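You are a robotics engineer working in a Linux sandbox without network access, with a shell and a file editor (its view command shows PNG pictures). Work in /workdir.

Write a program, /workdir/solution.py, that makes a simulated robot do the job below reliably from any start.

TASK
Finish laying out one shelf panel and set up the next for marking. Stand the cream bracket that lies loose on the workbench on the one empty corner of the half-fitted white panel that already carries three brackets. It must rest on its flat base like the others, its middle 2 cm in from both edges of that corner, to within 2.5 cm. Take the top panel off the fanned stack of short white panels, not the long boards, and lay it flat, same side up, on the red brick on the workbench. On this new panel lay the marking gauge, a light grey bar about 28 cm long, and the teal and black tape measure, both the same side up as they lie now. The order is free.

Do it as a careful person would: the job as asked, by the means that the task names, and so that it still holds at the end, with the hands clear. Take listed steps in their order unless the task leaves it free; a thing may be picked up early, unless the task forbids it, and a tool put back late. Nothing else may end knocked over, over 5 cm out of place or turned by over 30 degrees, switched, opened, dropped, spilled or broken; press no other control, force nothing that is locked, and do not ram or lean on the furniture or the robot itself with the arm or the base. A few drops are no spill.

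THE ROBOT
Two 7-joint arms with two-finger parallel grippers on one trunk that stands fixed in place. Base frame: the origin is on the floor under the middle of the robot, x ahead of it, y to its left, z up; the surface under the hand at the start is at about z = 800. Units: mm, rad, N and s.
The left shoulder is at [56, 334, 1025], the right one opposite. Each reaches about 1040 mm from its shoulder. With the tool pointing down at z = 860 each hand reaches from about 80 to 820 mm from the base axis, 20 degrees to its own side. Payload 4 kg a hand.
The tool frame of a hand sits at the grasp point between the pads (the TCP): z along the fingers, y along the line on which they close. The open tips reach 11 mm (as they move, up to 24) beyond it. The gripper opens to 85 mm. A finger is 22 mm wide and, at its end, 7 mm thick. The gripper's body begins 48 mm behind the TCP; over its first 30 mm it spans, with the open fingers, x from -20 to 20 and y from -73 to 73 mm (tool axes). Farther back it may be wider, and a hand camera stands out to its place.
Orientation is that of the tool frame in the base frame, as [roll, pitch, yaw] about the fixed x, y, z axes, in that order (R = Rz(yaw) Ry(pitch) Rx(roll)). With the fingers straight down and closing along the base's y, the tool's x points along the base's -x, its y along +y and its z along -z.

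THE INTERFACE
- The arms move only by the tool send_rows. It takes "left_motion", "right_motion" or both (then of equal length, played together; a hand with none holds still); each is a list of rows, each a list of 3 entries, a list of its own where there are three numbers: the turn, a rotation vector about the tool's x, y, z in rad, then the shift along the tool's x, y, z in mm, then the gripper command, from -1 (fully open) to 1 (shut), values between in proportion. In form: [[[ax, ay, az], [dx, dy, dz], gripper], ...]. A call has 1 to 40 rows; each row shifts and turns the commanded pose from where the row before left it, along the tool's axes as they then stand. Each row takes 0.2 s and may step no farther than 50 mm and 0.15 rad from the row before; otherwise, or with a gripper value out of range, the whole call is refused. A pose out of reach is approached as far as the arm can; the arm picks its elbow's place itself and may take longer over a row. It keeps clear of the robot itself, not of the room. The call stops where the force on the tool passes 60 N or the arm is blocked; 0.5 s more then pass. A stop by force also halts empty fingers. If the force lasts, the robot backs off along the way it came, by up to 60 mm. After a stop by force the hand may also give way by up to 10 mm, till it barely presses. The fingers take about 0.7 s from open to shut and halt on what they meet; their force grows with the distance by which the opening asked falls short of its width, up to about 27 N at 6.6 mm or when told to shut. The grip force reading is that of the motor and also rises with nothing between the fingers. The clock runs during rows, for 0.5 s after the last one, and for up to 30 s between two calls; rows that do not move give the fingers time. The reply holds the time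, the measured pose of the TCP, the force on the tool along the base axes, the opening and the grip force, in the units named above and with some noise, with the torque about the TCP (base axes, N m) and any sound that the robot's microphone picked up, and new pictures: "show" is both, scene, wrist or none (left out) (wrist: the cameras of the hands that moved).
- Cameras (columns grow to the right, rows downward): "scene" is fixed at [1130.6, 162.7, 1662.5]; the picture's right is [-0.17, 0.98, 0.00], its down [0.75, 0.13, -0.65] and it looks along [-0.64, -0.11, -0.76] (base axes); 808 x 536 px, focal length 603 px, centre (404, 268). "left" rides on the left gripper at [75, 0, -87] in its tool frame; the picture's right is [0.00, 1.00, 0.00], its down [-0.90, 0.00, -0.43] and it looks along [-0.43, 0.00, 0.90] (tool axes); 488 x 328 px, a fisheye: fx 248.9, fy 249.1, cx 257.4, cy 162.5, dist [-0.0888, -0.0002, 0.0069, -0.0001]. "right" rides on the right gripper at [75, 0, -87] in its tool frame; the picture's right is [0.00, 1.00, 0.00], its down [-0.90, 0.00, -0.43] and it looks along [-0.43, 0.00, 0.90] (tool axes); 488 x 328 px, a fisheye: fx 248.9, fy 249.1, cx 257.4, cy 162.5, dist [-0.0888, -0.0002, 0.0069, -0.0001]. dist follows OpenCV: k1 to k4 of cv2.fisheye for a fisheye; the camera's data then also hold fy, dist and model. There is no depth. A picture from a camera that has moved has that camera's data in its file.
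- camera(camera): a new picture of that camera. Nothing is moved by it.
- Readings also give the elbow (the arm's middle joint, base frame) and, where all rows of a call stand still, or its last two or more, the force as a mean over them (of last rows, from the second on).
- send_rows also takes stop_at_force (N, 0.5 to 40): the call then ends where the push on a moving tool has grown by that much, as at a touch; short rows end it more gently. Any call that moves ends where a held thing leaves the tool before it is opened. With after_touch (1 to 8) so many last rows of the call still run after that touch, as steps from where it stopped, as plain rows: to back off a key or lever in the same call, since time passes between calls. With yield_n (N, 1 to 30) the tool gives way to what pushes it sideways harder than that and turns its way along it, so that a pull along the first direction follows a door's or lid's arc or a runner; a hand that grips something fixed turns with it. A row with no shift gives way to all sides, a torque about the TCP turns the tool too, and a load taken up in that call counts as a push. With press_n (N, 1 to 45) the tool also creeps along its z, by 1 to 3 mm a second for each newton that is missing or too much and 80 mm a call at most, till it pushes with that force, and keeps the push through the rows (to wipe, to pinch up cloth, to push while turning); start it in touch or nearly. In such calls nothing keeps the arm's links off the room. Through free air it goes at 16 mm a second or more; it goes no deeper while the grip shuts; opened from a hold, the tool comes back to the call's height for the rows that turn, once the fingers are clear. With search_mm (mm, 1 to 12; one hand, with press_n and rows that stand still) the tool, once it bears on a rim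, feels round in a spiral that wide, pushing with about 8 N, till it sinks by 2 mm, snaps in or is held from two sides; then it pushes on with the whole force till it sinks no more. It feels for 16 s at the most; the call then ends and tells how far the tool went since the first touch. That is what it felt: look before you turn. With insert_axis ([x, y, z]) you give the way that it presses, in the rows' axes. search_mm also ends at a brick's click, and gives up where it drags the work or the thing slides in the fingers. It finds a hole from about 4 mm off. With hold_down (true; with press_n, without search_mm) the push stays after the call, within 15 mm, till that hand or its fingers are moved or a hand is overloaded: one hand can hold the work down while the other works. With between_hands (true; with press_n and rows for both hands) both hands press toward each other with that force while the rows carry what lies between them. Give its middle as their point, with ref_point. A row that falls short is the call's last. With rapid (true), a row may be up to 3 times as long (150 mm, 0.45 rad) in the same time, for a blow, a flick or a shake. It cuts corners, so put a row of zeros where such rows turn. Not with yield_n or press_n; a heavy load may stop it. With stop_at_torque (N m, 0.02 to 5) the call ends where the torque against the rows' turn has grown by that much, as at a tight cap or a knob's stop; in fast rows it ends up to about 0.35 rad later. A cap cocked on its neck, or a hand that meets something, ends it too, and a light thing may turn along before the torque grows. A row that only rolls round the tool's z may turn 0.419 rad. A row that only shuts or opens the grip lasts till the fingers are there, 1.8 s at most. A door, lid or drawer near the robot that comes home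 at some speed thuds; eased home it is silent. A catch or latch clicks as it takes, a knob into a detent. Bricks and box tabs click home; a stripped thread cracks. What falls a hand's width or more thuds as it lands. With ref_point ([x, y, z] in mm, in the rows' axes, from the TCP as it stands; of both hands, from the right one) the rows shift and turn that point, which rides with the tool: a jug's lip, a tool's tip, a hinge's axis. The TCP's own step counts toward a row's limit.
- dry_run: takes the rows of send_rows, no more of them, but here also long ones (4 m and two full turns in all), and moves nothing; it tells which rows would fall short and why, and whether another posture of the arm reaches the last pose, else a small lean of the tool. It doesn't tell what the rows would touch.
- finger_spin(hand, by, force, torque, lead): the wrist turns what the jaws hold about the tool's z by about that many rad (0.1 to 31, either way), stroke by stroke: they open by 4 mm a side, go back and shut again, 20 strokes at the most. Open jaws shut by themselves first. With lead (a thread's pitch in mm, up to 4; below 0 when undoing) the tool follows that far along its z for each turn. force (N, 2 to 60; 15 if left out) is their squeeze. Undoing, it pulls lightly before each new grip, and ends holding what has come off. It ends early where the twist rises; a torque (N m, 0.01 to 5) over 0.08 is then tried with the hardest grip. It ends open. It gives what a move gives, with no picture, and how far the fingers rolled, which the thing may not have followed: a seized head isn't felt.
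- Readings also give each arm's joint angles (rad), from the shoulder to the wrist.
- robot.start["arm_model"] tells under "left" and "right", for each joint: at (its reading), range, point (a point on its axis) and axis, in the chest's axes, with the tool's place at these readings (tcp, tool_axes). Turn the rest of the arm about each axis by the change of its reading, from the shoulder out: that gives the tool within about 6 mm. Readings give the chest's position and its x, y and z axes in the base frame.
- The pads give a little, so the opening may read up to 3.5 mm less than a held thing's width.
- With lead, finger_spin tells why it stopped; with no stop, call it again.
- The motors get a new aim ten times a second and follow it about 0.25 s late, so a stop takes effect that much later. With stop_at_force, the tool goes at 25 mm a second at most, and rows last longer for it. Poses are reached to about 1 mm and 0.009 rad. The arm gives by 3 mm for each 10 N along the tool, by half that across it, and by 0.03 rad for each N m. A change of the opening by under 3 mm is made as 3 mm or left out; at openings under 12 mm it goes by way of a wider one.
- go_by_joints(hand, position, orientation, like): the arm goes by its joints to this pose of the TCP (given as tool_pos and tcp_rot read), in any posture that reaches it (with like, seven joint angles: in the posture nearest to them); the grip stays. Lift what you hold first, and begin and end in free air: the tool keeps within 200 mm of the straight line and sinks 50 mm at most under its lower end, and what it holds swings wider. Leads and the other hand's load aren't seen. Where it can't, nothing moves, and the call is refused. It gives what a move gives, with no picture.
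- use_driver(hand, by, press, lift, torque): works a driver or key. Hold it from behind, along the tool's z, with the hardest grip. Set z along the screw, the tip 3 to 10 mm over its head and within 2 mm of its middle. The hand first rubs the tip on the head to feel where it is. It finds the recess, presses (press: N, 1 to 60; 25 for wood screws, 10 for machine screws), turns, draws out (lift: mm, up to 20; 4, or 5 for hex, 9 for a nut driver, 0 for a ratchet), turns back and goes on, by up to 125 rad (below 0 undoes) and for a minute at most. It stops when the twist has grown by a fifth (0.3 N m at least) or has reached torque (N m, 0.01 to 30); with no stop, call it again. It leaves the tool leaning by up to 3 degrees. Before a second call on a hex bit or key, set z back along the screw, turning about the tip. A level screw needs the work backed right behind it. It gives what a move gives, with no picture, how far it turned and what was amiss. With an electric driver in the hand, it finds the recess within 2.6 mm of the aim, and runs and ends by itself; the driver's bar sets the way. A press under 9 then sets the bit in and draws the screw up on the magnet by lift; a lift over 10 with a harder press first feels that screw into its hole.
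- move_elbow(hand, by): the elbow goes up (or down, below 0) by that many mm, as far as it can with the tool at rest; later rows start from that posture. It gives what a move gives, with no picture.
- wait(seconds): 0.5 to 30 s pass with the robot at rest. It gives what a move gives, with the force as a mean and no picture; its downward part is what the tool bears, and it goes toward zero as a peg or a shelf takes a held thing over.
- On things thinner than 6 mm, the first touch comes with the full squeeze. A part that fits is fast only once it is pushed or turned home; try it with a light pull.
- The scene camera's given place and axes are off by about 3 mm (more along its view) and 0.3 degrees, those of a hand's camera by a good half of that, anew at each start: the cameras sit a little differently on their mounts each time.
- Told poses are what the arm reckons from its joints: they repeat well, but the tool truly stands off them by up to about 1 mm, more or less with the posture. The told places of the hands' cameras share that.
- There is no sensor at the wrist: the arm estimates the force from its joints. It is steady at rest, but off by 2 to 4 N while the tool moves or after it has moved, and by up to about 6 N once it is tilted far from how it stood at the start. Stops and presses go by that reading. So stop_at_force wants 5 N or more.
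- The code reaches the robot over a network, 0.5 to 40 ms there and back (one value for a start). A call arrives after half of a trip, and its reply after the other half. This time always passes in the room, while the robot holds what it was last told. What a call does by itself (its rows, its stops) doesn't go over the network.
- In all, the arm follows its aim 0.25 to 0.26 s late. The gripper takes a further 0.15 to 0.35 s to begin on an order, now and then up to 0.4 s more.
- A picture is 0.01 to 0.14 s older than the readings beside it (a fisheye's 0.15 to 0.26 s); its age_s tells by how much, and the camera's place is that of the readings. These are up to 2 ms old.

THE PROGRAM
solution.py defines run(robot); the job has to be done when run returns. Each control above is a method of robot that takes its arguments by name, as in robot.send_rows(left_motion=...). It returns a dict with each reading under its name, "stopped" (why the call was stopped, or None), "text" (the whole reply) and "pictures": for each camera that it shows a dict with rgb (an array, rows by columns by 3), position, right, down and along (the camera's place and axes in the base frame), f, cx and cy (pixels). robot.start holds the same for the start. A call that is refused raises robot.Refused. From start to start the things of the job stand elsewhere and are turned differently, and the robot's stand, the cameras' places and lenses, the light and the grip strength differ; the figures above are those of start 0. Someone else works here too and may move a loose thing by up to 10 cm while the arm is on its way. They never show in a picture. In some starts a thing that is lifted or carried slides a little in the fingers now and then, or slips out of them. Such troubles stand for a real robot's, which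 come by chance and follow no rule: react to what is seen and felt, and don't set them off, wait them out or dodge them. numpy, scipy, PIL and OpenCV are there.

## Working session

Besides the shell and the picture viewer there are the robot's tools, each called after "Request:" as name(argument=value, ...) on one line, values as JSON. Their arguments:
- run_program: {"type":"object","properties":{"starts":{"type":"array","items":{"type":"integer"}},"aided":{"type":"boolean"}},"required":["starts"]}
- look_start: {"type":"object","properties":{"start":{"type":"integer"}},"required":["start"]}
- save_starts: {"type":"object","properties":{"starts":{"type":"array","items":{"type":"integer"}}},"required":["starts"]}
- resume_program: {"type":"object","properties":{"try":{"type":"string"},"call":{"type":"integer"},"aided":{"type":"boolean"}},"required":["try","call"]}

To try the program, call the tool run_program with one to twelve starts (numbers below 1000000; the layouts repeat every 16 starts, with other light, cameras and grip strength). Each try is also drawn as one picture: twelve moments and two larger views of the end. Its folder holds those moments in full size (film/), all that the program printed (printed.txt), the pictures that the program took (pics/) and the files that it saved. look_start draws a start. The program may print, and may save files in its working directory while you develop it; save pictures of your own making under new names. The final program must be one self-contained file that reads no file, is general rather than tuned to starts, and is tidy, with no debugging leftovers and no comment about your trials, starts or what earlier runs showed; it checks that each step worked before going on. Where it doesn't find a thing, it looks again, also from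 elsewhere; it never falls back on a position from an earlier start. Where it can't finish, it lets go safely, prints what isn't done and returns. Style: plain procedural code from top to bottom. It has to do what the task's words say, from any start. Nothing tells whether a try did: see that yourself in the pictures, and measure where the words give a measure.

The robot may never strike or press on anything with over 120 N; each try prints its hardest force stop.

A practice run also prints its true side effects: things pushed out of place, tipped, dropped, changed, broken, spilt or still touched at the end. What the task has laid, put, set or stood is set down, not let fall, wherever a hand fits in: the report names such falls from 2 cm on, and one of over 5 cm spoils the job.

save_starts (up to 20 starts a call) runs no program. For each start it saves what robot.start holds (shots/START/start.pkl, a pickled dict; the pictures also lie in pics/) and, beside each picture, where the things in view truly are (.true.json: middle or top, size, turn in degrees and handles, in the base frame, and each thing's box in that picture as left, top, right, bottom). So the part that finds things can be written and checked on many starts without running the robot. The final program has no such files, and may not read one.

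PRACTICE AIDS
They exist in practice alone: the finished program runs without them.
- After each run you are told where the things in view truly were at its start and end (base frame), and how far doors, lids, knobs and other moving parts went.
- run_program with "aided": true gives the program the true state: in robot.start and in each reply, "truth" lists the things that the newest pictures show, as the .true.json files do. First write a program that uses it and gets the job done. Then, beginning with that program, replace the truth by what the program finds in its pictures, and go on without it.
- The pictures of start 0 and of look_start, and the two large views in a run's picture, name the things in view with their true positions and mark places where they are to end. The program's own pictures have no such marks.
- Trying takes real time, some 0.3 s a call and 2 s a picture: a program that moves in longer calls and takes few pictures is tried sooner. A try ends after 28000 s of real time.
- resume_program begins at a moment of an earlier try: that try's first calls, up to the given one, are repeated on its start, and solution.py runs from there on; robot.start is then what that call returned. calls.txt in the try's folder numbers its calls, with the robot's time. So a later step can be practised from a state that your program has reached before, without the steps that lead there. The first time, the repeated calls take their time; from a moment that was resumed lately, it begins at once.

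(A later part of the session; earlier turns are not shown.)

```bash
cd /workdir && cat src/a_head* src/b_see*
```

```text
"""Fit the last bracket, lay the top panel on the brick, and lay the gauge and the tape on it.

A pose of a hand is [x, y, z, yaw, lean x, lean y]: the tool points down, is turned by yaw, and
its tips swing toward (lean x, lean y). A place of a thing is alike, for the middle of its top.
"shelf" is the half-fitted panel, "panel" the one that goes from the stack to the brick.
"""
from functools import cache, partial
from itertools import product
from types import SimpleNamespace

import cv2
import numpy as np
from scipy import ndimage, optimize
from scipy.spatial.transform import Rotation

HANDS = ("left", "right")
SIDE = {"left": 1, "right": -1}
DOWN = np.diag([-1.0, 1.0, -1.0])
UPPER_ARM, FOREARM, WRIST_TO_TCP = 421.0, 314.0, 310.0
STRETCH = 722.0         # the farthest that the wrist is sent from the shoulder
BEND = 1.98             # the most that the wrist is bent
OPEN = 85.0

BENCH = 800.0
TRAVEL = BENCH + 235    # an empty hand at this height passes over everything
AREA = (200, 960, -500, 500)
WORK_AREA = (220, 900, -400, 400)
VOXEL = 5.0

SMALL = ("bracket", "gauge", "tape")
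BASE = {"bracket": "corner", "gauge": "panel", "tape": "panel"}
SOUGHT = ("shelf", "brick", "panel", "tape", "gauge", "bracket")
SIZE = {"bracket": (41, 19, 19), "gauge": (279, 19, 8), "tape": (64, 62, 36),
        "brick": (215, 102, 65), "panel": (350, 137, 10), "shelf": (350, 137, 10)}
COLOUR = {"bracket": "cream", "gauge": "white", "tape": "teal",
          "brick": "red", "panel": "white", "shelf": "white"}
GOOD_FIT = {"bracket": 0.25, "gauge": 0.55, "tape": 0.25, "brick": 0.25, "panel": 0.3, "shelf": 0.4}
GOOD_LIKENESS = {"bracket": 0.22, "gauge": 0.45, "tape": 0.35, "panel": 0.3, "shelf": 0.22}
GOOD_GUESS = {"bracket": 0.45, "gauge": 0.6, "tape": 0.22}      # the same, for a search in any lie
TRIES = 8
CLAMP_LEAN = 0.3        # the hands lean apart by this much when they hold the panel between them
CLAMP_FORCE = 18.0
LOOP = -2.5             # the way that the tape's wrist loop points, in its own frame
ASIDE_COST = 9.0        # a thing that would be harder to get at than this is set aside beforehand
TOO_TIGHT = 250.0       # a move that costs more than this would touch something


class Trouble(Exception):
    """A step did not work out."""


# ---------------------------------------------------------------- geometry

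def wrap(angle, period=2 * np.pi):
    return (angle + period / 2) % period - period / 2


def heading(yaw):
    return np.array([np.cos(yaw), np.sin(yaw)])


def ramp(value, low, high):
    return np.clip((value - low) / (high - low), 0, 1)


def turned(rotation_vector):
    return Rotation.from_rotvec(rotation_vector).as_matrix()


def attitude(pose):
    c, s = np.cos(pose[3]), np.sin(pose[3])
    upright = np.array([[c, -s, 0], [s, c, 0], [0, 0, 1]])
    return turned([pose[5], -pose[4], 0]) @ upright if pose[4] or pose[5] else upright


def pose_of(position, axes):
    lean = heading(np.arctan2(-axes[1, 2], -axes[0, 2])) * np.arccos(np.clip(axes[2, 2], -1, 1))
    upright = turned([-lean[1], lean[0], 0]) @ axes
    return np.r_[position, np.arctan2(upright[1, 0], upright[0, 0]), lean]


def level(x, y, z, yaw):
    return np.array([x, y, z, yaw, 0, 0], float)


def tilt(pose):
    return np.hypot(*pose[4:])


def to_base(place, points):
    return np.asarray(points, float) @ attitude(place).T + place[:3]


def to_own(place, points):
    return (np.asarray(points, float) - place[:3]) @ attitude(place)


def middle_of(kind, place):
    return to_base(place, [0, 0, -SIZE[kind][2] / 2])


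def tool_axes(pose):
    return attitude(pose) @ DOWN


def shifted(pose, x=0.0, y=0.0, z=0.0, yaw=0.0):
    return pose + [x, y, z, yaw, 0, 0]


def drawn_back(pose, rise):
    """The pose, moved back along the fingers till it is higher by rise."""
    along = tool_axes(pose)[:, 2]
    return shifted(pose, *(rise * along / along[2]))


def alike(pose, other):
    return np.linalg.norm(pose[:3] - other[:3]) < 15 and np.abs(tool_axes(pose) - tool_axes(other)).max() < 0.25


def box_skin(box, gap):
    """Points on the faces of the box (x0, x1, y0, y1, z0, z1), at most gap apart."""
    ticks = [np.linspace(a, b, int(np.ceil(abs(b - a) / gap)) + 1) for a, b in zip(box[::2], box[1::2])]
    points = np.stack(np.meshgrid(*ticks, indexing="ij"), -1)
    skin = np.ones(points.shape[:3], bool)
    skin[1:-1, 1:-1, 1:-1] = False
    return points[skin]


def own_box(kind, height=None):
    length, width, thickness = SIZE[kind]
    return (-length / 2, length / 2, -width / 2, width / 2, -(height or thickness), 0)


def box_distance(place, box, points):
    own = to_own(place, points)
    outside = np.maximum(np.maximum(np.array(box[::2]) - own, own - box[1::2]), 0)
    return np.linalg.norm(outside, axis=-1)


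def circle(radius, count):
    return radius * heading(np.linspace(0, 2 * np.pi, count, endpoint=False)).T


def raised(flat, z):
    return np.c_[flat, np.full(len(flat), z)]


def tape_outline():
    """The tape's case from above: two rounded corners, a round shoulder, the nose and the lock."""
    return np.vstack([circle(13, 24) + [-20, 18], circle(13, 24) + [-20, -18], circle(31, 24),
                      [[32, 31], [38, 7], [38, -5]]])


@cache
def hull(kind):
    """The points of a small thing that can touch what it lies on, in its own frame."""
    if kind == "tape":
        return np.vstack([raised(tape_outline(), -4), raised(tape_outline(), -32),
                          raised(circle(26, 12), 0), raised(circle(26, 12), -36)])
    if kind == "bracket":
        ears = np.vstack([circle(7, 8) + [13.5, 0], circle(7, 8) - [13.5, 0]])
        return np.vstack([box_skin((-8, 8, -9.5, 9.5, -19, 0), 10), raised(ears, -19)])
    return box_skin(own_box(kind), 19)


def tipped(axes, toward, most=np.pi):
    """The attitude, tipped by an angle at most, so that a direction of its own comes to point up."""
    axis = np.cross(toward, axes[2])
    return axes @ turned(min(most, np.arccos(np.clip(axes[2] @ toward, -1, 1))) * axis / (np.linalg.norm(axis) + 1e-9))


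def place_at(kind, middle, axes):
    return pose_of(middle + axes[:, 2] * SIZE[kind][2] / 2, axes)


def resting(kind, spot, axes, ground):
    """The place of a thing with this attitude that touches the ground, its middle over the spot."""
    place = place_at(kind, np.r_[spot[:2], 0], axes)
    return shifted(place, z=ground - to_base(place, hull(kind))[:, 2].min())


def tip_reach(opening):
    """How far the finger tips stand beyond the TCP."""
    return np.sqrt(57.15 ** 2 - (opening / 2 - 5) ** 2) - 32.6


def finger_boxes(opening, side):
    inner, tip = opening / 2, tip_reach(opening)
    return [(-11, 11, side * inner, side * (inner + 7), tip - 18, tip),
            (-11, 11, side * inner, side * (inner + 14), tip - 38, tip - 18),
            (-18, 18, side * inner, side * (inner + 32), tip - 62, tip - 38)]


@cache
def hand_points(opening):
    """Points on the fingers, and on the rest of the hand, in the tool frame."""
    links = 62 + 13 * opening / OPEN
    fingers, rest = [], []
    for side in (1, -1):
        tip, pad, link = finger_boxes(opening, side)
        fingers += [box_skin(tip, 8), box_skin(pad, 12)]
        rest.append(box_skin(link, 14))
    for box in ((-20, 20, -links, links, -95, tip_reach(opening) - 62), (-54, -33, -16, 16, -120, -82),
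                (62, 100, -15, 15, -120, -83), (40, 80, -45, 45, -180, -140)):
        rest.append(box_skin(box, 14))
    for radius, z in ((38, -100), (38, -120), (46, -140), (46, -170), (46, -200), (50, -250), (55, -310)):
        rest.append(raised(circle(radius, 20), z))
    return np.vstack(fingers), np.vstack(rest)


# ---------------------------------------------------------------- seeing

def project(view, points):
    axes = np.array([view["right"], view["down"], view["along"]], np.float32)
    x, y, z = np.moveaxis((np.float32(points) - np.float32(view["position"])) @ axes.T, -1, 0)
    if view.get("model") == "fisheye":
        radius = np.hypot(x, y) + 1e-6
        angle = np.minimum(np.arctan2(radius, z), 1.6)
        scale = angle * np.polyval(np.float32([*view["dist"][::-1], 1]), angle ** 2) / radius
    else:
        scale = 1 / np.maximum(z, 1)
    column = view["cx"] + view["f"] * scale * x
    row = view["cy"] + view.get("fy", view["f"]) * scale * y
    return np.float32(column), np.float32(row)


def sample(view, image, points, interpolation=cv2.INTER_LINEAR):
    """The image's values where the points show in the view; zero outside of it."""
    points = np.asarray(points)
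    column, row = project(view, points.reshape(len(points), -1, 3))
    return cv2.remap(image, column, row, interpolation).reshape(points.shape[:-1] + image.shape[2:])


def silhouette(view, points, margin=0):
    mask = np.zeros(view["rgb"].shape[:2], np.uint8)
    outline = np.clip(np.stack(project(view, points), -1), -3000, 3000)
    cv2.fillConvexPoly(mask, cv2.convexHull(np.int32(np.round(outline))), 1)
    return cv2.dilate(mask, np.ones((2 * margin + 1,) * 2, np.uint8)) > 0


def unhidden(view, pose, opening):
    """The pixels of a hand camera that lie in its image circle and clear of its own gripper."""
    rows, columns = np.indices(view["rgb"].shape[:2])
    seen = np.hypot(columns - view["cx"], rows - view["cy"]) < 0.96 * view["f"]
    parts = [[(-20, 20, y, y + 25, -90, -50)] for y in range(-75, 75, 25)]
    for side in (1, -1):
        tip, pad, link = finger_boxes(opening, side)
        parts += [[tip, pad], [link, (-18, 18, side * 5, side * 20, -60, -50)]]
    for part in parts:
        points = np.vstack([box_skin(box, 10) for box in part])
        seen &= ~silhouette(view, points @ tool_axes(pose).T + pose[:3], 3)
    return seen


def edge_field(light, seen, blur, contrast):
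    """For each pixel: the cosine and sine of twice the direction of its edge, if it has one."""
    gx, gy = (cv2.Scharr(np.float32(np.log(light)), -1, dx, 1 - dx) / 32 for dx in (1, 0))
    square = gx ** 2 + gy ** 2
    field = np.dstack([gy ** 2 - gx ** 2, -2 * gx * gy]) / (square + contrast ** 2)[..., None]
    return cv2.GaussianBlur(np.float32(field * seen[..., None]), (0, 0), blur)


def digest(picture, camera, reading):
    """A picture with its pixels sorted into colours, which are measured against the bench's brown."""
    view = dict(picture)
    rgb = cv2.GaussianBlur(np.float32(picture["rgb"]), (0, 0), 0.7) + 6
    red, blue = np.log(rgb[..., 0] / rgb[..., 1]), np.log(rgb[..., 2] / rgb[..., 1])
    light = rgb.mean(-1)
    seen = np.ones(light.shape, bool)
    if camera in HANDS:
        seen = unhidden(view, measured(reading, camera), reading[camera + "_grip_width"])
    wood = seen & (red - blue > 0.4) & (np.abs(red + 0.85 * blue) < 0.14) & (light > 45)
    red0, blue0, light0 = 0.29, -0.35, 110.0
    if wood.sum() > 2000:
        red0, blue0, light0 = (np.median(channel[wood]) for channel in (red, blue, light))
    warm = (red - blue) / (red0 - blue0)
    rust = red - blue * red0 / blue0
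    light = light / light0
    colours = {"white": ramp(warm, 0.7, 0.35) * ramp(light, 0.5, 0.8) * ramp(rust, -0.3, -0.15),
               "red": ramp(rust, 0.13, 0.22) * ramp(red - red0, 0.08, 0.18) * ramp(light, 0.3, 0.5),
               "teal": ramp(red, -0.1, -0.4),
               "hollow": ramp(light / cv2.morphologyEx(light, cv2.MORPH_CLOSE, np.ones((19, 19))), 0.9, 0.7)}
    colours["bench"] = (ramp(warm, 0.4, 0.7) * ramp(light, 0.15, 0.3) * ramp(rust, -0.3, -0.15)
                        * (1 - colours["red"]))
    white, brick, teal, hollow, bench = (np.float32(share * seen) for share in colours.values())
    view.update(seen=seen, light=np.float32(light), white=white, bench=bench,
                plain_bench=np.float32(bench * ramp(warm, 0.7, 0.9) * ramp(light, 0.6, 0.85)))
    view["cues"] = {"white": white, "bar": white - view["plain_bench"], "teal": teal, "hollow": hollow,
                    "case": np.clip(1 - white - bench - brick, 0, 1) * cv2.dilate(teal, np.ones((61, 61))),
                    "sharp": edge_field(light, seen, 0.7, 0.035), "faint": edge_field(light, seen, 0.7, 0.015),
                    "blurred": edge_field(light, seen, 2.2, 0.035)}
    view["votes"] = {name: np.uint8(80 * np.dstack([pro, contra * seen])) for name, pro, contra in (
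        ("white", white, 3 * bench + 0.3 * np.clip(1 - white - bench, 0, 1)),
        ("red", brick, 2 * bench + 0.3 * np.clip(1 - brick - bench, 0, 1)),
        ("cream", white, 1 - white), ("teal", teal, 1 - teal), ("bench", bench, 1 - bench),
        ("hollow", hollow, 1 - hollow))}
    return view


def evidence(views, colour, points):
    """From -1 to 1: whether the views agree that the points have this colour; 0 if none sees them.

    A view that shows the bench counts most, as it proves the point empty; other colours may
    belong to something that stands in the way.
    """
    total = 0
    for view in views:
        nearness = (300 / np.linalg.norm(points - view["position"], axis=-1)) ** 3
        total = total + sample(view, view["votes"][colour], points) * nearness[..., None]
    pro, contra = total[..., 0], total[..., 1]
    return (pro - contra) / (pro + contra + 0.4)


def pattern(kind, u, v):
    """Where, in a thing's own frame, its colour is wanted (1) and unwanted (-1)."""
    length, width, _ = SIZE[kind]
    if kind == "tape":
        radius = np.hypot(u, v)
        band = (np.abs(u * np.cos(1.0) + v * np.sin(1.0) - 10) < 3.5) & (radius < 19)
        teal = band | ((radius > 19) & (radius < 26))
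        for tab in (0.38, 1.8, 2.9):
            teal |= (np.abs(wrap(np.arctan2(v, u) - tab)) < 0.15) & (radius > 19) & (radius < 31)
        return np.where(teal, 1, -1 * (radius < 34))
    if kind == "bracket":
        body = ((np.abs(u) < 8) & (np.abs(v) < 9.5)) | (np.hypot(np.maximum(np.abs(u) - 13.5, 0), v) < 7)
        socket = (np.abs(u) < 6) & (np.abs(v) < 7)
        return np.where(body, 1 * ~socket, -1 * ((np.abs(u) < 29) & (np.abs(v) < 18)))
    depth = np.minimum(length / 2 - np.abs(u), width / 2 - np.abs(v))
    ends = 1 + 3 * (kind == "gauge") * (np.abs(u) > length / 2 - 10)
    return np.where(depth > 0, 1 * (depth < 12), -1 * (depth > -12)) * ends


def stencil(kind, yaw, step):
    """The pattern on a grid of the base frame, scaled so that a perfect match scores 1."""
    half = int(np.hypot(*SIZE[kind][:2]) / 2 / step + 14 / step)
    x, y = np.meshgrid(*[np.arange(-half, half + 1) * step] * 2, indexing="ij")
    signs = pattern(kind, x * np.cos(yaw) + y * np.sin(yaw), y * np.cos(yaw) - x * np.sin(yaw))
    weights = signs / np.where(signs > 0, 2 * signs[signs > 0].sum(), -2 * signs[signs < 0].sum())
    return x, y, np.float32(weights)


def grid(area, z, step):
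    x, y = np.meshgrid(np.arange(area[0], area[1], step), np.arange(area[2], area[3], step), indexing="ij")
    return np.stack([x, y, np.full(x.shape, z)], -1)


def around(place, radius):
    return (place[0] - radius, place[0] + radius, place[1] - radius, place[1] + radius)


def refine(views, kind, place):
    """The best fit near a place, and its score."""
    length = SIZE[kind][0]
    u, v, weights = stencil(kind, 0.0, 1.5 if length < 100 else 3.0)
    used = weights != 0
    own = np.stack([u, v, np.zeros(u.shape)], -1)
    if kind == "bracket":
        own[..., 2] = -16 * (np.abs(u) > 8 + 5 * (weights < 0))
    socket = own[(np.abs(u) < 4) & (np.abs(v) < 6)]

    def moved(change):
        return shifted(place, *change[:2], yaw=change[2] / (length / 2))

    def misfit(change):
        score = evidence(views, COLOUR[kind], to_base(moved(change), own[used])) @ weights[used]
        if kind == "bracket":
            score = 0.8 * score + 0.2 * evidence(views, "hollow", to_base(moved(change), socket)).mean()
        return 0.001 * np.hypot(*change[:2]) - score

    best = optimize.minimize(misfit, np.zeros(3), method="Nelder-Mead", options={
        "initial_simplex": np.vstack([np.zeros(3), 4 * np.eye(3)]), "xatol": 0.3, "fatol": 1e-3, "maxfev": 90})
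    return moved(best.x), -best.fun


def search(views, kind, top, area=WORK_AREA, room=None, free_ends=False):
    """The place in the area where a thing with its top at this height fits best, and its score.

    If given, room tells how far points are from all else that is known to stand there. With
    free_ends its colour must not go on beyond its ends, which tells a panel from a long board.
    """
    length = SIZE[kind][0]
    step = 2.0 if length < 100 else 4.0
    rim = length / 2 + 16
    points = grid(np.add(area, [-rim, rim, -rim, rim]), top - 8 * (kind == "bracket"), step)
    chart = np.float32(evidence(views, COLOUR[kind], points))
    allowed = ((points[..., :2] >= area[::2]) & (points[..., :2] <= area[1::2])).all(-1)
    if room:
        allowed &= room(points) > 6
    if kind == "bracket":
        allowed &= cv2.dilate(np.float32(evidence(views, "hollow", points + [0, 0, 7])), np.ones((3, 3))) > 0
        allowed &= cv2.blur(np.float32(evidence(views, "bench", points)), (29, 29)) > -0.2
    period = 2 * np.pi if kind == "tape" else np.pi
    fits = []
    for yaw in np.arange(0, period, np.radians(12 if length < 100 else 3)):
        scores = np.where(allowed, cv2.filter2D(chart, -1, stencil(kind, yaw, step)[2]), -1)
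        for end in (1, -1) if free_ends else ():
            scores -= ndimage.shift(cv2.blur(chart, (7, 7)) > 0, end * (length / 2 + 30) / step * heading(yaw), order=0)
        at = np.unravel_index(scores.argmax(), scores.shape)
        fits.append((scores[at], points[at][0], points[at][1], top, yaw))
    score, *best = max(fits)
    return refine(views, kind, level(*best)) if score > 0 else (level(*best), 0.0)


def search_panel(views):
    """The top panel of the stack: seen from all round, its outline fits at one height alone."""
    place, _ = search(views, "panel", BENCH + 85, free_ends=True)
    fits = [refine(views, "panel", level(*place[:2], top, place[3])) for top in BENCH + np.arange(40, 140, 10)]
    return max(fits, key=lambda fit: fit[1])


def corner_spots(shelf):
    """The places for a bracket on the shelf's four corners, ears across the shelf."""
    length, width, _ = SIZE["shelf"]
    return [level(*to_base(shelf, [u * (length / 2 - 18), v * (width / 2 - 22), SIZE["bracket"][2]]),
                  shelf[3] + np.pi / 2) for u, v in product((1, -1), repeat=2)]


def socket_darkness(views, spot):
    """How much darker than the shelf the darkest patch at a corner is: near 0 if it is bare."""
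    u, v = np.meshgrid(np.arange(-14, 15, 2), np.arange(-12, 13, 2), indexing="ij")
    points = to_base(spot, np.stack([u, v, np.full(u.shape, -12)], -1))
    found = []
    for view in views:
        offset = view["position"] - spot[:3]
        if sample(view, np.float32(view["seen"]), points).min() > 0.9:
            light = cv2.blur(sample(view, view["light"], points), (3, 3))
            found.append((offset[2] / np.linalg.norm(offset) ** 2, 1 - light.min() / np.percentile(light, 85)))
    return np.median([darkness for _, darkness in sorted(found)[-3:]]) if found else np.nan


def solids(places):
    """The things whose places are known, each as (place, box)."""
    return {kind: (place, own_box("panel", place[2] - BENCH) if kind == "stack" else own_box(kind.split()[0]))
            for kind, place in places.items() if kind != "corner"}


def map_clutter(views, places):
    """For each voxel, the distance to what stands on the bench besides the known things.

    A voxel is free where the views look through it onto the bench or onto a known thing. Dull
    brown counts less than plain bench, as the shaded side of a white thing is dull brown too.
    """
    heights = BENCH + np.arange(15, 215, VOXEL)
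    voxels = np.stack([grid(AREA, z, VOXEL) for z in heights], 2)
    ground = grid(AREA, BENCH, VOXEL)
    bench_seen = sum(sample(view, view["bench"], ground) > 0.9 for view in views) >= 2
    front = ground[np.argmax(bench_seen.sum(1) > 60), 0, 0] + 20
    free, blocked = np.zeros((2,) + voxels.shape[:3])
    for view in views:
        floor = np.where(view["bench"] > 0.6, BENCH, 0)
        trust = np.maximum(view["plain_bench"], 0.3)
        for kind, (place, box) in solids(places).items():
            if kind != "stack":
                fitting = view["white"] < 0.5 if kind in ("tape", "brick") else view["light"] > 0.5
                known = silhouette(view, to_base(place, box_skin(box, 20)), 2) & fitting & (floor == 0)
                floor[known], trust[known] = place[2], 0.6
        inner = ndimage.binary_erosion((floor > 0) & view["seen"])
        layers = np.float32(np.dstack([floor, trust * inner, view["seen"] & (floor == 0)]))
        floor, trust, unknown = np.moveaxis(sample(view, layers, voxels, cv2.INTER_NEAREST), -1, 0)
        camera = view["position"]
        landing = camera[0] + (voxels[..., 0] - camera[0]) * (camera[2] - BENCH) / (camera[2] - voxels[..., 2])
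        free += trust * (voxels[..., 2] > floor)
        blocked += unknown * (landing > front)
    taken = (blocked >= 2) & (free < 0.18 * blocked)
    for place, box in solids(places).values():
        taken &= box_distance(place, box, voxels) > 8
    taken = ndimage.binary_opening(taken, np.ones((2, 2, 2)))
    labels, _ = ndimage.label(taken)
    taken &= np.isin(labels, labels[:, :, 0]) & (np.bincount(labels.ravel())[labels] > 100)
    return np.float32(ndimage.distance_transform_edt(~taken, sampling=VOXEL))


def clearance(clutter, others, points):
    """The distance of each point from the clutter and from the other things."""
    index = (points - [AREA[0], AREA[2], BENCH + 15]) / VOXEL
    beyond = np.linalg.norm(index - np.clip(index, 0, np.array(clutter.shape) - 1), axis=-1) * VOXEL
    distance = ndimage.map_coordinates(clutter, np.moveaxis(index, -1, 0), order=1, mode="nearest")
    distance = np.hypot(distance, beyond) - VOXEL / 2
    for place, box in others:
        distance = np.minimum(distance, box_distance(place, box, points))
    return distance
```

```bash
cd /workdir && cat src/bb_lie* src/c_move*
```

```text
# ---------------------------------------------------------------- seeing a small thing in any lie

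def box_edges(box, gap):
    """The edges of a box in short pieces: for each, its two ends and the normals of its two faces."""
    bounds, pieces = np.reshape(box, (3, 2)), []
    for axis, first, second in product(range(3), (0, 1), (0, 1)):
        a, b = (axis + 1) % 3, (axis + 2) % 3
        ticks = np.linspace(*bounds[axis], int(np.ceil(np.ptp(bounds[axis]) / gap)) + 1)
        for ends in zip(ticks, ticks[1:]):
            piece = np.zeros((4, 3))
            piece[:2, axis], piece[:2, a], piece[:2, b] = ends, bounds[a, first], bounds[b, second]
            piece[2, a], piece[3, b] = 2 * first - 1, 2 * second - 1
            pieces.append(piece)
    return pieces


def line_edges(points, *normals):
    return [np.array([start, end, normals[0], normals[-1]]) for start, end in zip(points, points[1:])]


def patch(points, normal, sign=1):
    """Spots of a face: for each, its point, its normal and whether a cue is wanted there."""
    return np.c_[points, np.broadcast_to(normal, np.shape(points)), np.broadcast_to(sign, len(points))]


@cache
def marks(kind):
    """The edges by which a thing is known, and for each cue its weight and its spots."""
    up, down = [0, 0, 1], [0, 0, -1]
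    if kind == "gauge":
        line = np.outer(135 * np.sin(np.linspace(-1.4, 1.4, 14)), [1, 0, 0]) + [0, 0, -4]
        faces = [patch(line + normal * [0, 9.5, 4], normal) for normal in np.array([up, down, [0, 1, 0], [0, -1, 0]])]
        return np.array(box_edges(own_box(kind), 31)), {"bar": (0.3, np.vstack(faces))}
    if kind == "tape":
        ring = np.vstack([circle(26.5, 10), [26.5, 0]])
        edges = line_edges(raised(ring, 0), up) + line_edges(raised(ring, -36), down)
        top = np.vstack([circle(22.5, 8), circle(30, 8), circle(11, 10)])
        tabs = 29 * heading(np.array([0.38, 1.8, 2.9])).T
        top, bottom = np.vstack([top, tabs]), np.vstack([circle(11, 8), circle(22, 6), circle(30, 8), tabs])
        around = circle(1, 12)
        rim = tape_outline()[np.argmax(around @ tape_outline().T, axis=1)] - 3 * around
        teal = np.vstack([patch(raised(top, 0), up, pattern(kind, *top.T)),
                          patch(raised(bottom, -36), down, np.where(np.hypot(*bottom.T) < 29.5, 1, -1))])
        case = np.vstack([patch(raised(rim, z), raised(around, side)) for z, side in ((-5, 1), (-31, -1))])
        return np.array(edges), {"teal": (0.4, teal), "case": (0.3, case)}
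    edges = [edge for edge in box_edges((-8, 8, -9.5, 9.5, -19, 0), 10) if edge[:2, 2].max() > -19 or edge[2:, 1].any()]
    edges += line_edges(raised([[6, 7], [-6, 7], [-6, -7], [6, -7], [6, 7]], 0), up)
    white = [patch(raised([[7, 0], [-7, 0], [0, 8.3], [0, -8.3]], 0), up), patch(raised(circle(4, 3), -19), down)]
    for side in (1, -1):
        past_tube = np.array([side * 0.8, 0, 0.6])
        ear = np.array([[8, 7], [13.5, 7], [18.5, 5], [20.5, 0], [18.5, -5], [13.5, -7], [8, -7]]) * side
        edges += line_edges(raised(ear, -16), past_tube) + line_edges(raised(ear, -19), down)
        for end in (1, -1):
            rim = np.array([[8, 7], [19, 6]]) * [end, side]
            edges += line_edges(raised(rim, -15.5), [0, side, 0]) + line_edges(raised(rim, -19), [0, side, 0])
        white += [patch(raised(side * np.array([[13, 5], [13, -5], [18.5, 0]]), -16), past_tube),
                  patch(raised(side * np.array([[13, 5], [13, -5], [18.5, 0]]), -19), down),
                  patch([[u, side * 9.5, z] for u, z in product((-4, 4), (-4, -14))], [0, side, 0]),
                  patch([[u, side * 6, -17] for u in (-17, -12, 12, 17)], [0, side, 0])]
    socket = patch(raised([[3, 4], [-3, 4], [-3, -4], [3, -4]], 0), up)
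    return np.array(edges), {"white": (0.2, np.vstack(white)), "hollow": (0.2, socket)}


def likeness(views, kind, middles, axes, field):
    """From -1 to 1: how well the views show the thing with each of these middles and attitudes.

    What is mostly hidden or out of view counts for less.
    """
    edges, cues = marks(kind)
    sums = {cue: np.zeros((3, len(axes))) for cue in ("edges", *cues)}

    def placed(points):
        return np.float32(np.einsum("hij,nj->hni", axes, points + [0, 0, SIZE[kind][2] / 2]) + middles[:, None])

    starts, ends = placed(edges[:, 0]), placed(edges[:, 1])
    points = {cue: placed(spots[:, :3]) for cue, (_, spots) in cues.items()}
    for view in views:
        eye = np.einsum("hi,hij->hj", view["position"] - middles, axes)
        distance = np.linalg.norm(eye, axis=1, keepdims=True)
        eye, nearness = eye / distance, (300 / distance) ** 2
        (c0, r0), (c1, r1) = project(view, starts), project(view, ends)
        at, dc, dr = ((c0 + c1) / 2, (r0 + r1) / 2, cv2.INTER_LINEAR), c1 - c0, r1 - r0
        cos, sin = np.moveaxis(cv2.remap(view["cues"][field], *at), -1, 0)
        found = [("edges", at, np.maximum(eye @ edges[:, 2].T, eye @ edges[:, 3].T) > 0.05,
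                  (cos * (dc ** 2 - dr ** 2) + sin * 2 * dc * dr) / (dc ** 2 + dr ** 2 + 1))]
        for cue, (_, spots) in cues.items():
            at, normals = (*project(view, points[cue]), cv2.INTER_LINEAR), spots[:, 3:6].T
            facing = ramp(eye @ normals, 0.15, 0.6) * ((axes[:, 2] @ normals > 0.5) | (kind == "tape"))
            found.append((cue, at, facing, spots[:, 6] * (2 * cv2.remap(view["cues"][cue], *at) - 1)))
        for cue, at, facing, agreement in found:
            seen = nearness * facing * cv2.remap(np.float32(view["seen"]), *at)
            sums[cue] += [(seen * agreement).mean(1), seen.mean(1), (nearness * facing).mean(1)]
    means = {cue: total / (np.maximum(seen, 0.4 * whole) + 0.02) for cue, (total, seen, whole) in sums.items()}
    return means["edges"] + sum(weight * (means[cue] - means["edges"]) * (sums[cue][2] > 0)
                                for cue, (weight, _) in cues.items())


def climb(score, middles, axes, shifts, turns, rounds):
    """Better each guess by random steps that grow shorter. Gives the guesses, the best first."""
    random, count = np.random.default_rng(0), 60
    for size in np.geomspace(1, 0.15, rounds):
        steps = size * random.normal(size=(len(axes), count, 6)) * (random.random((len(axes), count, 6)) < 0.6)
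        steps[:, 0] = 0
        tried = (middles[:, None] + np.einsum("hij,hnj->hni", axes, steps[..., :3] * shifts[0])
                 * shifts[1]).reshape(-1, 3)
        spins = turned((steps[..., 3:] * turns[0]).reshape(-1, 3)).reshape(len(axes), count, 3, 3)
        rolls = turned((steps[..., 3:] * turns[1]).reshape(-1, 3)).reshape(len(axes), count, 3, 3)
        tried_axes = (spins @ axes[:, None] @ rolls).reshape(-1, 3, 3)
        scores = score(tried, tried_axes).reshape(-1, count)
        best = (scores.argmax(1) + count * np.arange(len(axes)))[np.argsort(-scores.max(1))]
        middles, axes = tried[best], tried_axes[best]
    return middles, axes, scores.ravel()[best]


def fit_nearby(views, kind, place):
    """The best fit that a small thing finds by sliding a little way, and its likeness."""
    middles, axes = middle_of(kind, place)[None], attitude(place)[None]
    start, spin = middles[0], [0, 0, 5 / SIZE[kind][0]]
    for field, reach in (("blurred", 3.0), ("faint", 1.5)):
        middles, axes, scores = climb(
            lambda m, a: likeness(views, kind, m, a, field) - 0.002 * np.linalg.norm(m - start, axis=1),
            middles, axes, (reach, [1, 1, 0]), (spin, 0), 8)
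    return place_at(kind, middles[0], axes[0]), scores[0]


def stable_lies(kind):
    """The attitudes in which a thing can rest on a flat top."""
    rolls = [[quarter * np.pi / 2, 0, 0] for quarter in range(2 if kind == "gauge" else 4)]
    return turned(rolls + [[0, -np.pi / 2, 0]] * (kind == "tape"))


def ground_under(points, others):
    """The height of the highest top that lies under each point."""
    ground = np.full(points.shape[:-1], BENCH)
    for place, box in others:
        over = box_distance(place, box, points * [1, 1, 0] + [0, 0, place[2]]) == 0
        ground = np.where(over & (points[..., 2] > place[2] - 8), np.maximum(ground, place[2]), ground)
    return ground


def settled(views, kind, middle, axes, ground):
    """The place for a fit: flat on the ground, unless the thing clearly leans on something."""
    up = max(stable_lies(kind)[:, 2], key=lambda up: up @ axes[2])
    if kind == "gauge":
        axes = tipped(axes, up * np.sqrt(1 - axes[2, 0] ** 2) + [axes[2, 0], 0, 0])
    place, flat = place_at(kind, middle, axes), resting(kind, middle, tipped(axes, up), ground)
    if np.abs(to_base(place, hull(kind)) - to_base(flat, hull(kind)))[:, 2].max() > 9:
        return place
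    return fit_nearby(views, kind, flat)[0]


def without_outlines(view, others):
    """The view, less the edges that belong to the long sides of known things."""
    cues = dict(view["cues"])
    for place, box in others:
        if box[1] - box[0] > 200:
            pieces = to_base(place, np.array(box_edges(box, 30))[:, :2])
            along = np.zeros(view["seen"].shape + (2,), np.float32)
            for start, end in np.clip(np.stack(project(view, pieces), -1), -3000, 3000):
                twice = 2 * np.arctan2(*(end - start)[::-1])
                cv2.line(along, np.int32(start).tolist(), np.int32(end).tolist(), heading(twice).tolist(), 11)
            for field in ("sharp", "faint", "blurred"):
                cues[field] = cues[field] - along * np.maximum((along * cues[field]).sum(-1, keepdims=True), 0)
    return dict(view, cues=cues)


def cream_specks(views, area, others):
    """The points that lie in small cream specks with bare bench all round them."""
    points = grid(area, BENCH + 12, 3)
    cream, bench = (np.float32(evidence(views, colour, points)) for colour in ("cream", "bench"))
    alone = np.all([box_distance(*solid, points) > 12 for solid in others], axis=0)
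    return points[alone & (cv2.blur(cream, (5, 5)) > 0.1) & (cv2.blur(bench, (23, 23)) > 0.1)]


def fit_anyhow(views, kind, centre, radius, clutter, others):
    """The best fit of a small thing near a point, be it upright, tipped over or leaning."""
    views = [without_outlines(view, others) for view in views]
    random, body, count = np.random.default_rng(0), hull(kind)[::3] + [0, 0, SIZE[kind][2] / 2], 4000
    lies, guesses = stable_lies(kind), []
    specks = cream_specks(views, around(centre, radius + 30), others) if kind == "bracket" else np.zeros((0, 3))

    def looks(middles, axes, field):
        in_speck = (np.linalg.norm(middles[:, None] - specks, axis=2) < 10).any(1)
        return likeness(views, kind, middles, axes, field) + 0.2 * in_speck

    def score(middles, axes, field):
        offsets = np.einsum("hij,nj->hni", axes, body)
        points = middles[:, None] + offsets
        gap = (points[..., 2] - ground_under(points, others)).min(1)
        overlap = (clearance(clutter, others, middles[:, None] + 0.6 * offsets[:, ::3]) <= 0).mean(1)
        return looks(middles, axes, field) - 0.02 * np.maximum(np.abs(gap - 1) - 3, 0) - 0.5 * overlap

    for _ in range(6 + int(radius / 4)):
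        axes = turned(np.outer(random.uniform(-np.pi, np.pi, count), [0, 0, 1]))
        leans = random.uniform(-0.6, 0.6, (count, 3)) * [kind != "gauge", 1, 0] * (random.random((count, 1)) < 0.4)
        axes = axes @ turned(leans) @ lies[random.integers(len(lies), size=count)]
        spots = centre[:2] + (radius * np.sqrt(random.random(count)) * heading(random.uniform(0, 7, count))).T
        ground = np.where(random.random(count) < 0.6, ground_under(raised(spots, BENCH + 100), others), BENCH)
        middles = np.c_[spots, ground - (axes[:, 2] @ body.T).min(1)]
        best = np.argsort(-looks(middles, axes, "blurred"))[:100]
        guesses += zip(score(middles[best], axes[best], "blurred"), middles[best], axes[best])
    _, middles, axes = map(np.array, zip(*sorted(guesses, key=lambda guess: -guess[0])[:80]))
    shift, spin = np.array([3 + 17 * (kind == "gauge"), 3, 3]), 4 / np.array([30, *[max(SIZE[kind][0] / 2, 20)] * 2])
    for field, size, keep in (("blurred", 1.5, 80), ("blurred", 0.8, 24), ("sharp", 0.5, 12)):
        middles, axes, scores = climb(lambda m, a: score(m, a, field), middles[:keep], axes[:keep],
                                      (size * shift, 1), (0, size * spin), 8)
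    return settled(views, kind, middles[0], axes[0], ground_under(middles[0], others)), scores[0]


# ---------------------------------------------------------------- moving

def measured(reading, hand):
    axes = Rotation.from_euler("xyz", reading[hand + "_tcp_rot"]).as_matrix()
    return pose_of(reading[hand + "_tool_pos"], axes @ DOWN)


def posture(hand, pose):
    """How the arm stands at a pose with its elbow up."""
    axes = tool_axes(pose)
    wrist = pose[:3] - WRIST_TO_TCP * axes[:, 2] - [58, 334 * SIDE[hand], 1025]
    distance = np.linalg.norm(wrist)
    out = wrist / distance
    up = ([0, 0, 1] - out[2] * out) / np.hypot(*out[:2])
    along = min((UPPER_ARM ** 2 - FOREARM ** 2 + distance ** 2) / (2 * distance), UPPER_ARM)
    elbow = along * out + np.sqrt(UPPER_ARM ** 2 - along ** 2) * up
    forearm = (wrist - elbow) / np.linalg.norm(wrist - elbow)
    hinge = np.cross(axes[:, 2], forearm)
    return SimpleNamespace(wrist=wrist, distance=distance, bearing=np.arctan2(wrist[1], wrist[0]),
                           bend=np.arccos(forearm @ axes[:, 2]),
                           roll=np.arctan2(np.cross(hinge, axes[:, 1]) @ axes[:, 2], hinge @ axes[:, 1]))


def strain(hand, pose):
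    """The cost of a pose near the ends of the joints; infinite beyond them."""
    arm = posture(hand, pose)
    if not 248 < arm.distance <= STRETCH or arm.bend > BEND or abs(arm.roll) > 2.95:
        return np.inf
    return (1.5 * ramp(arm.distance, 700, STRETCH) + 1.5 * ramp(arm.distance, 270, 248)
            + 2 * ramp(arm.bend, 0.35, 0.1) + 4 * ramp(abs(arm.roll), 2.4, 2.95))


def within_reach(hand, pose):
    """The pose, leaning less and drawn in toward the shoulder as far as the arm needs that."""
    while posture(hand, pose).bend > BEND and tilt(pose) > 0.05:
        pose = np.r_[pose[:4], 0.9 * pose[4:]]
    wrist = posture(hand, pose).wrist
    share = np.sqrt((STRETCH - 6) ** 2 - wrist[2] ** 2) / np.hypot(*wrist[:2])
    return shifted(pose, *(wrist[:2] * min(share - 1, 0)))


def at_height(hand, pose, z):
    return within_reach(hand, shifted(pose, z=z - pose[2]))


def unwound(hand, start, end, roll):
    """The end pose, with its yaw counted the way round that keeps the last joint off its stop."""
    before, after = posture(hand, start), posture(hand, end)
    guess = start[3] + roll - after.roll + after.bearing - before.bearing
    return np.r_[end[:3], guess + wrap(end[3] - guess), end[4:]]


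def subdivided(paths, step, turn):
    """The paths (lists of poses of equal length) with no leg longer than step and turn."""
    paths = np.array(paths)
    dense = [paths[:, 0]]
    for start, end in zip(paths.swapaxes(0, 1)[:-1], paths.swapaxes(0, 1)[1:]):
        change = end - start
        count = max(np.linalg.norm(change[:, :3], axis=1).max() / step,
                    np.linalg.norm(change[:, 3:], axis=1).max() / turn, 1)
        dense.extend(np.linspace(start, end, int(np.ceil(count)) + 1)[1:])
    return np.array(dense).swapaxes(0, 1)


def rows_along(path, opening):
    axes = [tool_axes(pose) for pose in path]
    return [[Rotation.from_matrix(axes[i].T @ axes[i + 1]).as_rotvec().tolist(),
             (axes[i].T @ (path[i + 1][:3] - path[i][:3])).tolist(), 1 - 2 * opening / OPEN]
            for i in range(len(path) - 1)]


def from_here(bot, paths, step, turn):
    """The paths of the hands, begun where the hands stand and cut into rows."""
    whole = []
    for hand, path in paths.items():
        here = measured(bot.reading, hand)
        here[3] = path[0][3] + wrap(here[3] - path[0][3])
        whole.append([here, *path])
    return dict(zip(paths, subdivided(whole, step, turn)))


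def play(bot, paths, **options):
    """Move the hands as the paths go, one row a leg. Tells why the move stopped early, if it did."""
    rows = {hand + "_motion": rows_along(path, bot.opening[hand]) for hand, path in paths.items()}
    for first in range(0, len(next(iter(rows.values()))), 40):
        bot.reading = bot.robot.send_rows(**{name: part[first:first + 40] for name, part in rows.items()}, **options)
        if bot.reading["stopped"]:
            break
    return bot.reading["stopped"]


def move(bot, paths, step=35.0, turn=0.13, **options):
    """Move the hands through the poses, and make sure that they got there."""
    stopped = play(bot, from_here(bot, paths, step, turn), **options)
    for hand, path in paths.items():
        if stopped or np.linalg.norm(measured(bot.reading, hand)[:3] - path[-1][:3]) > 15:
            raise Trouble(f"the {hand} hand did not get where it was sent ({stopped or 'out of reach'})")


def feel_along(bot, ends, step, force):
    """Move the hands straight toward the end poses, gently. Tells whether they met something."""
    return bool(play(bot, from_here(bot, {hand: [end] for hand, end in ends.items()}, step, 0.05),
                     stop_at_force=force))


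def feasible(bot, paths):
    """Whether the arms can follow the paths from where they stand."""
    for step in (40, 80, 160, 1000):
        dense = from_here(bot, paths, step, step / 160)
        if len(next(iter(dense.values()))) <= 41:
            break
    rows = {hand + "_motion": rows_along(path, bot.opening[hand]) for hand, path in dense.items()}
    try:
        return "every row is in reach" in bot.robot.dry_run(**rows)["text"]
    except bot.robot.Refused:
        return False


def set_fingers(bot, hand, opening):
    bot.opening[hand] = opening
    play(bot, {hand: [measured(bot.reading, hand)] * 2})
    return bot.reading[hand + "_grip_width"]


def way_over(bot, hand, end):
    """The path of an empty hand: up, across and down to the end pose."""
    here = measured(bot.reading, hand)
    start, over = (at_height(hand, pose, max(pose[2], TRAVEL)) for pose in (here, end))
    over = unwound(hand, start, over, SIDE[hand] * bot.reading[hand + "_joint angles"][6])
    return [start, over, np.r_[end[:3], over[3:]]]


def untwist(bot, hands):
    """Take up an empty hand whose arm has twisted itself, and bring the arm back into the plain posture."""
    for hand in hands:
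        angles = bot.reading[hand + "_joint angles"]
        if abs(angles[0]) > 1.5 or abs(angles[2]) > 1.1:
            here = measured(bot.reading, hand)
            play(bot, from_here(bot, {hand: [at_height(hand, here, max(here[2], TRAVEL + 25))]}, 35, 0.13))
            try:
                bot.reading = bot.robot.go_by_joints(
                    hand=hand, position=bot.reading[hand + "_tool_pos"], orientation=bot.reading[hand + "_tcp_rot"],
                    like=[-0.23, 0.23, 0, 1.6, 0, 1.3, 0.23])
            except bot.robot.Refused:
                pass


def travel(bot, ends):
    untwist(bot, ends)
    move(bot, {hand: way_over(bot, hand, end) for hand, end in ends.items()})


def park(bot, hands=HANDS):
    ends = {hand: np.array([460, 430 * SIDE[hand], TRAVEL + 25, np.pi, 0, 0]) for hand in hands}
    ends = {hand: end for hand, end in ends.items()
            if np.linalg.norm(measured(bot.reading, hand)[:3] - end[:3]) > 10}
    if ends:
        travel(bot, ends)
    untwist(bot, hands)


def look(bot, cameras):
    """New pictures, taken once the arms have come to rest."""
    bot.reading = bot.robot.wait(seconds=0.5)
    return [digest(bot.robot.camera(camera=camera)["pictures"][camera], camera, bot.reading) for camera in cameras]
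```

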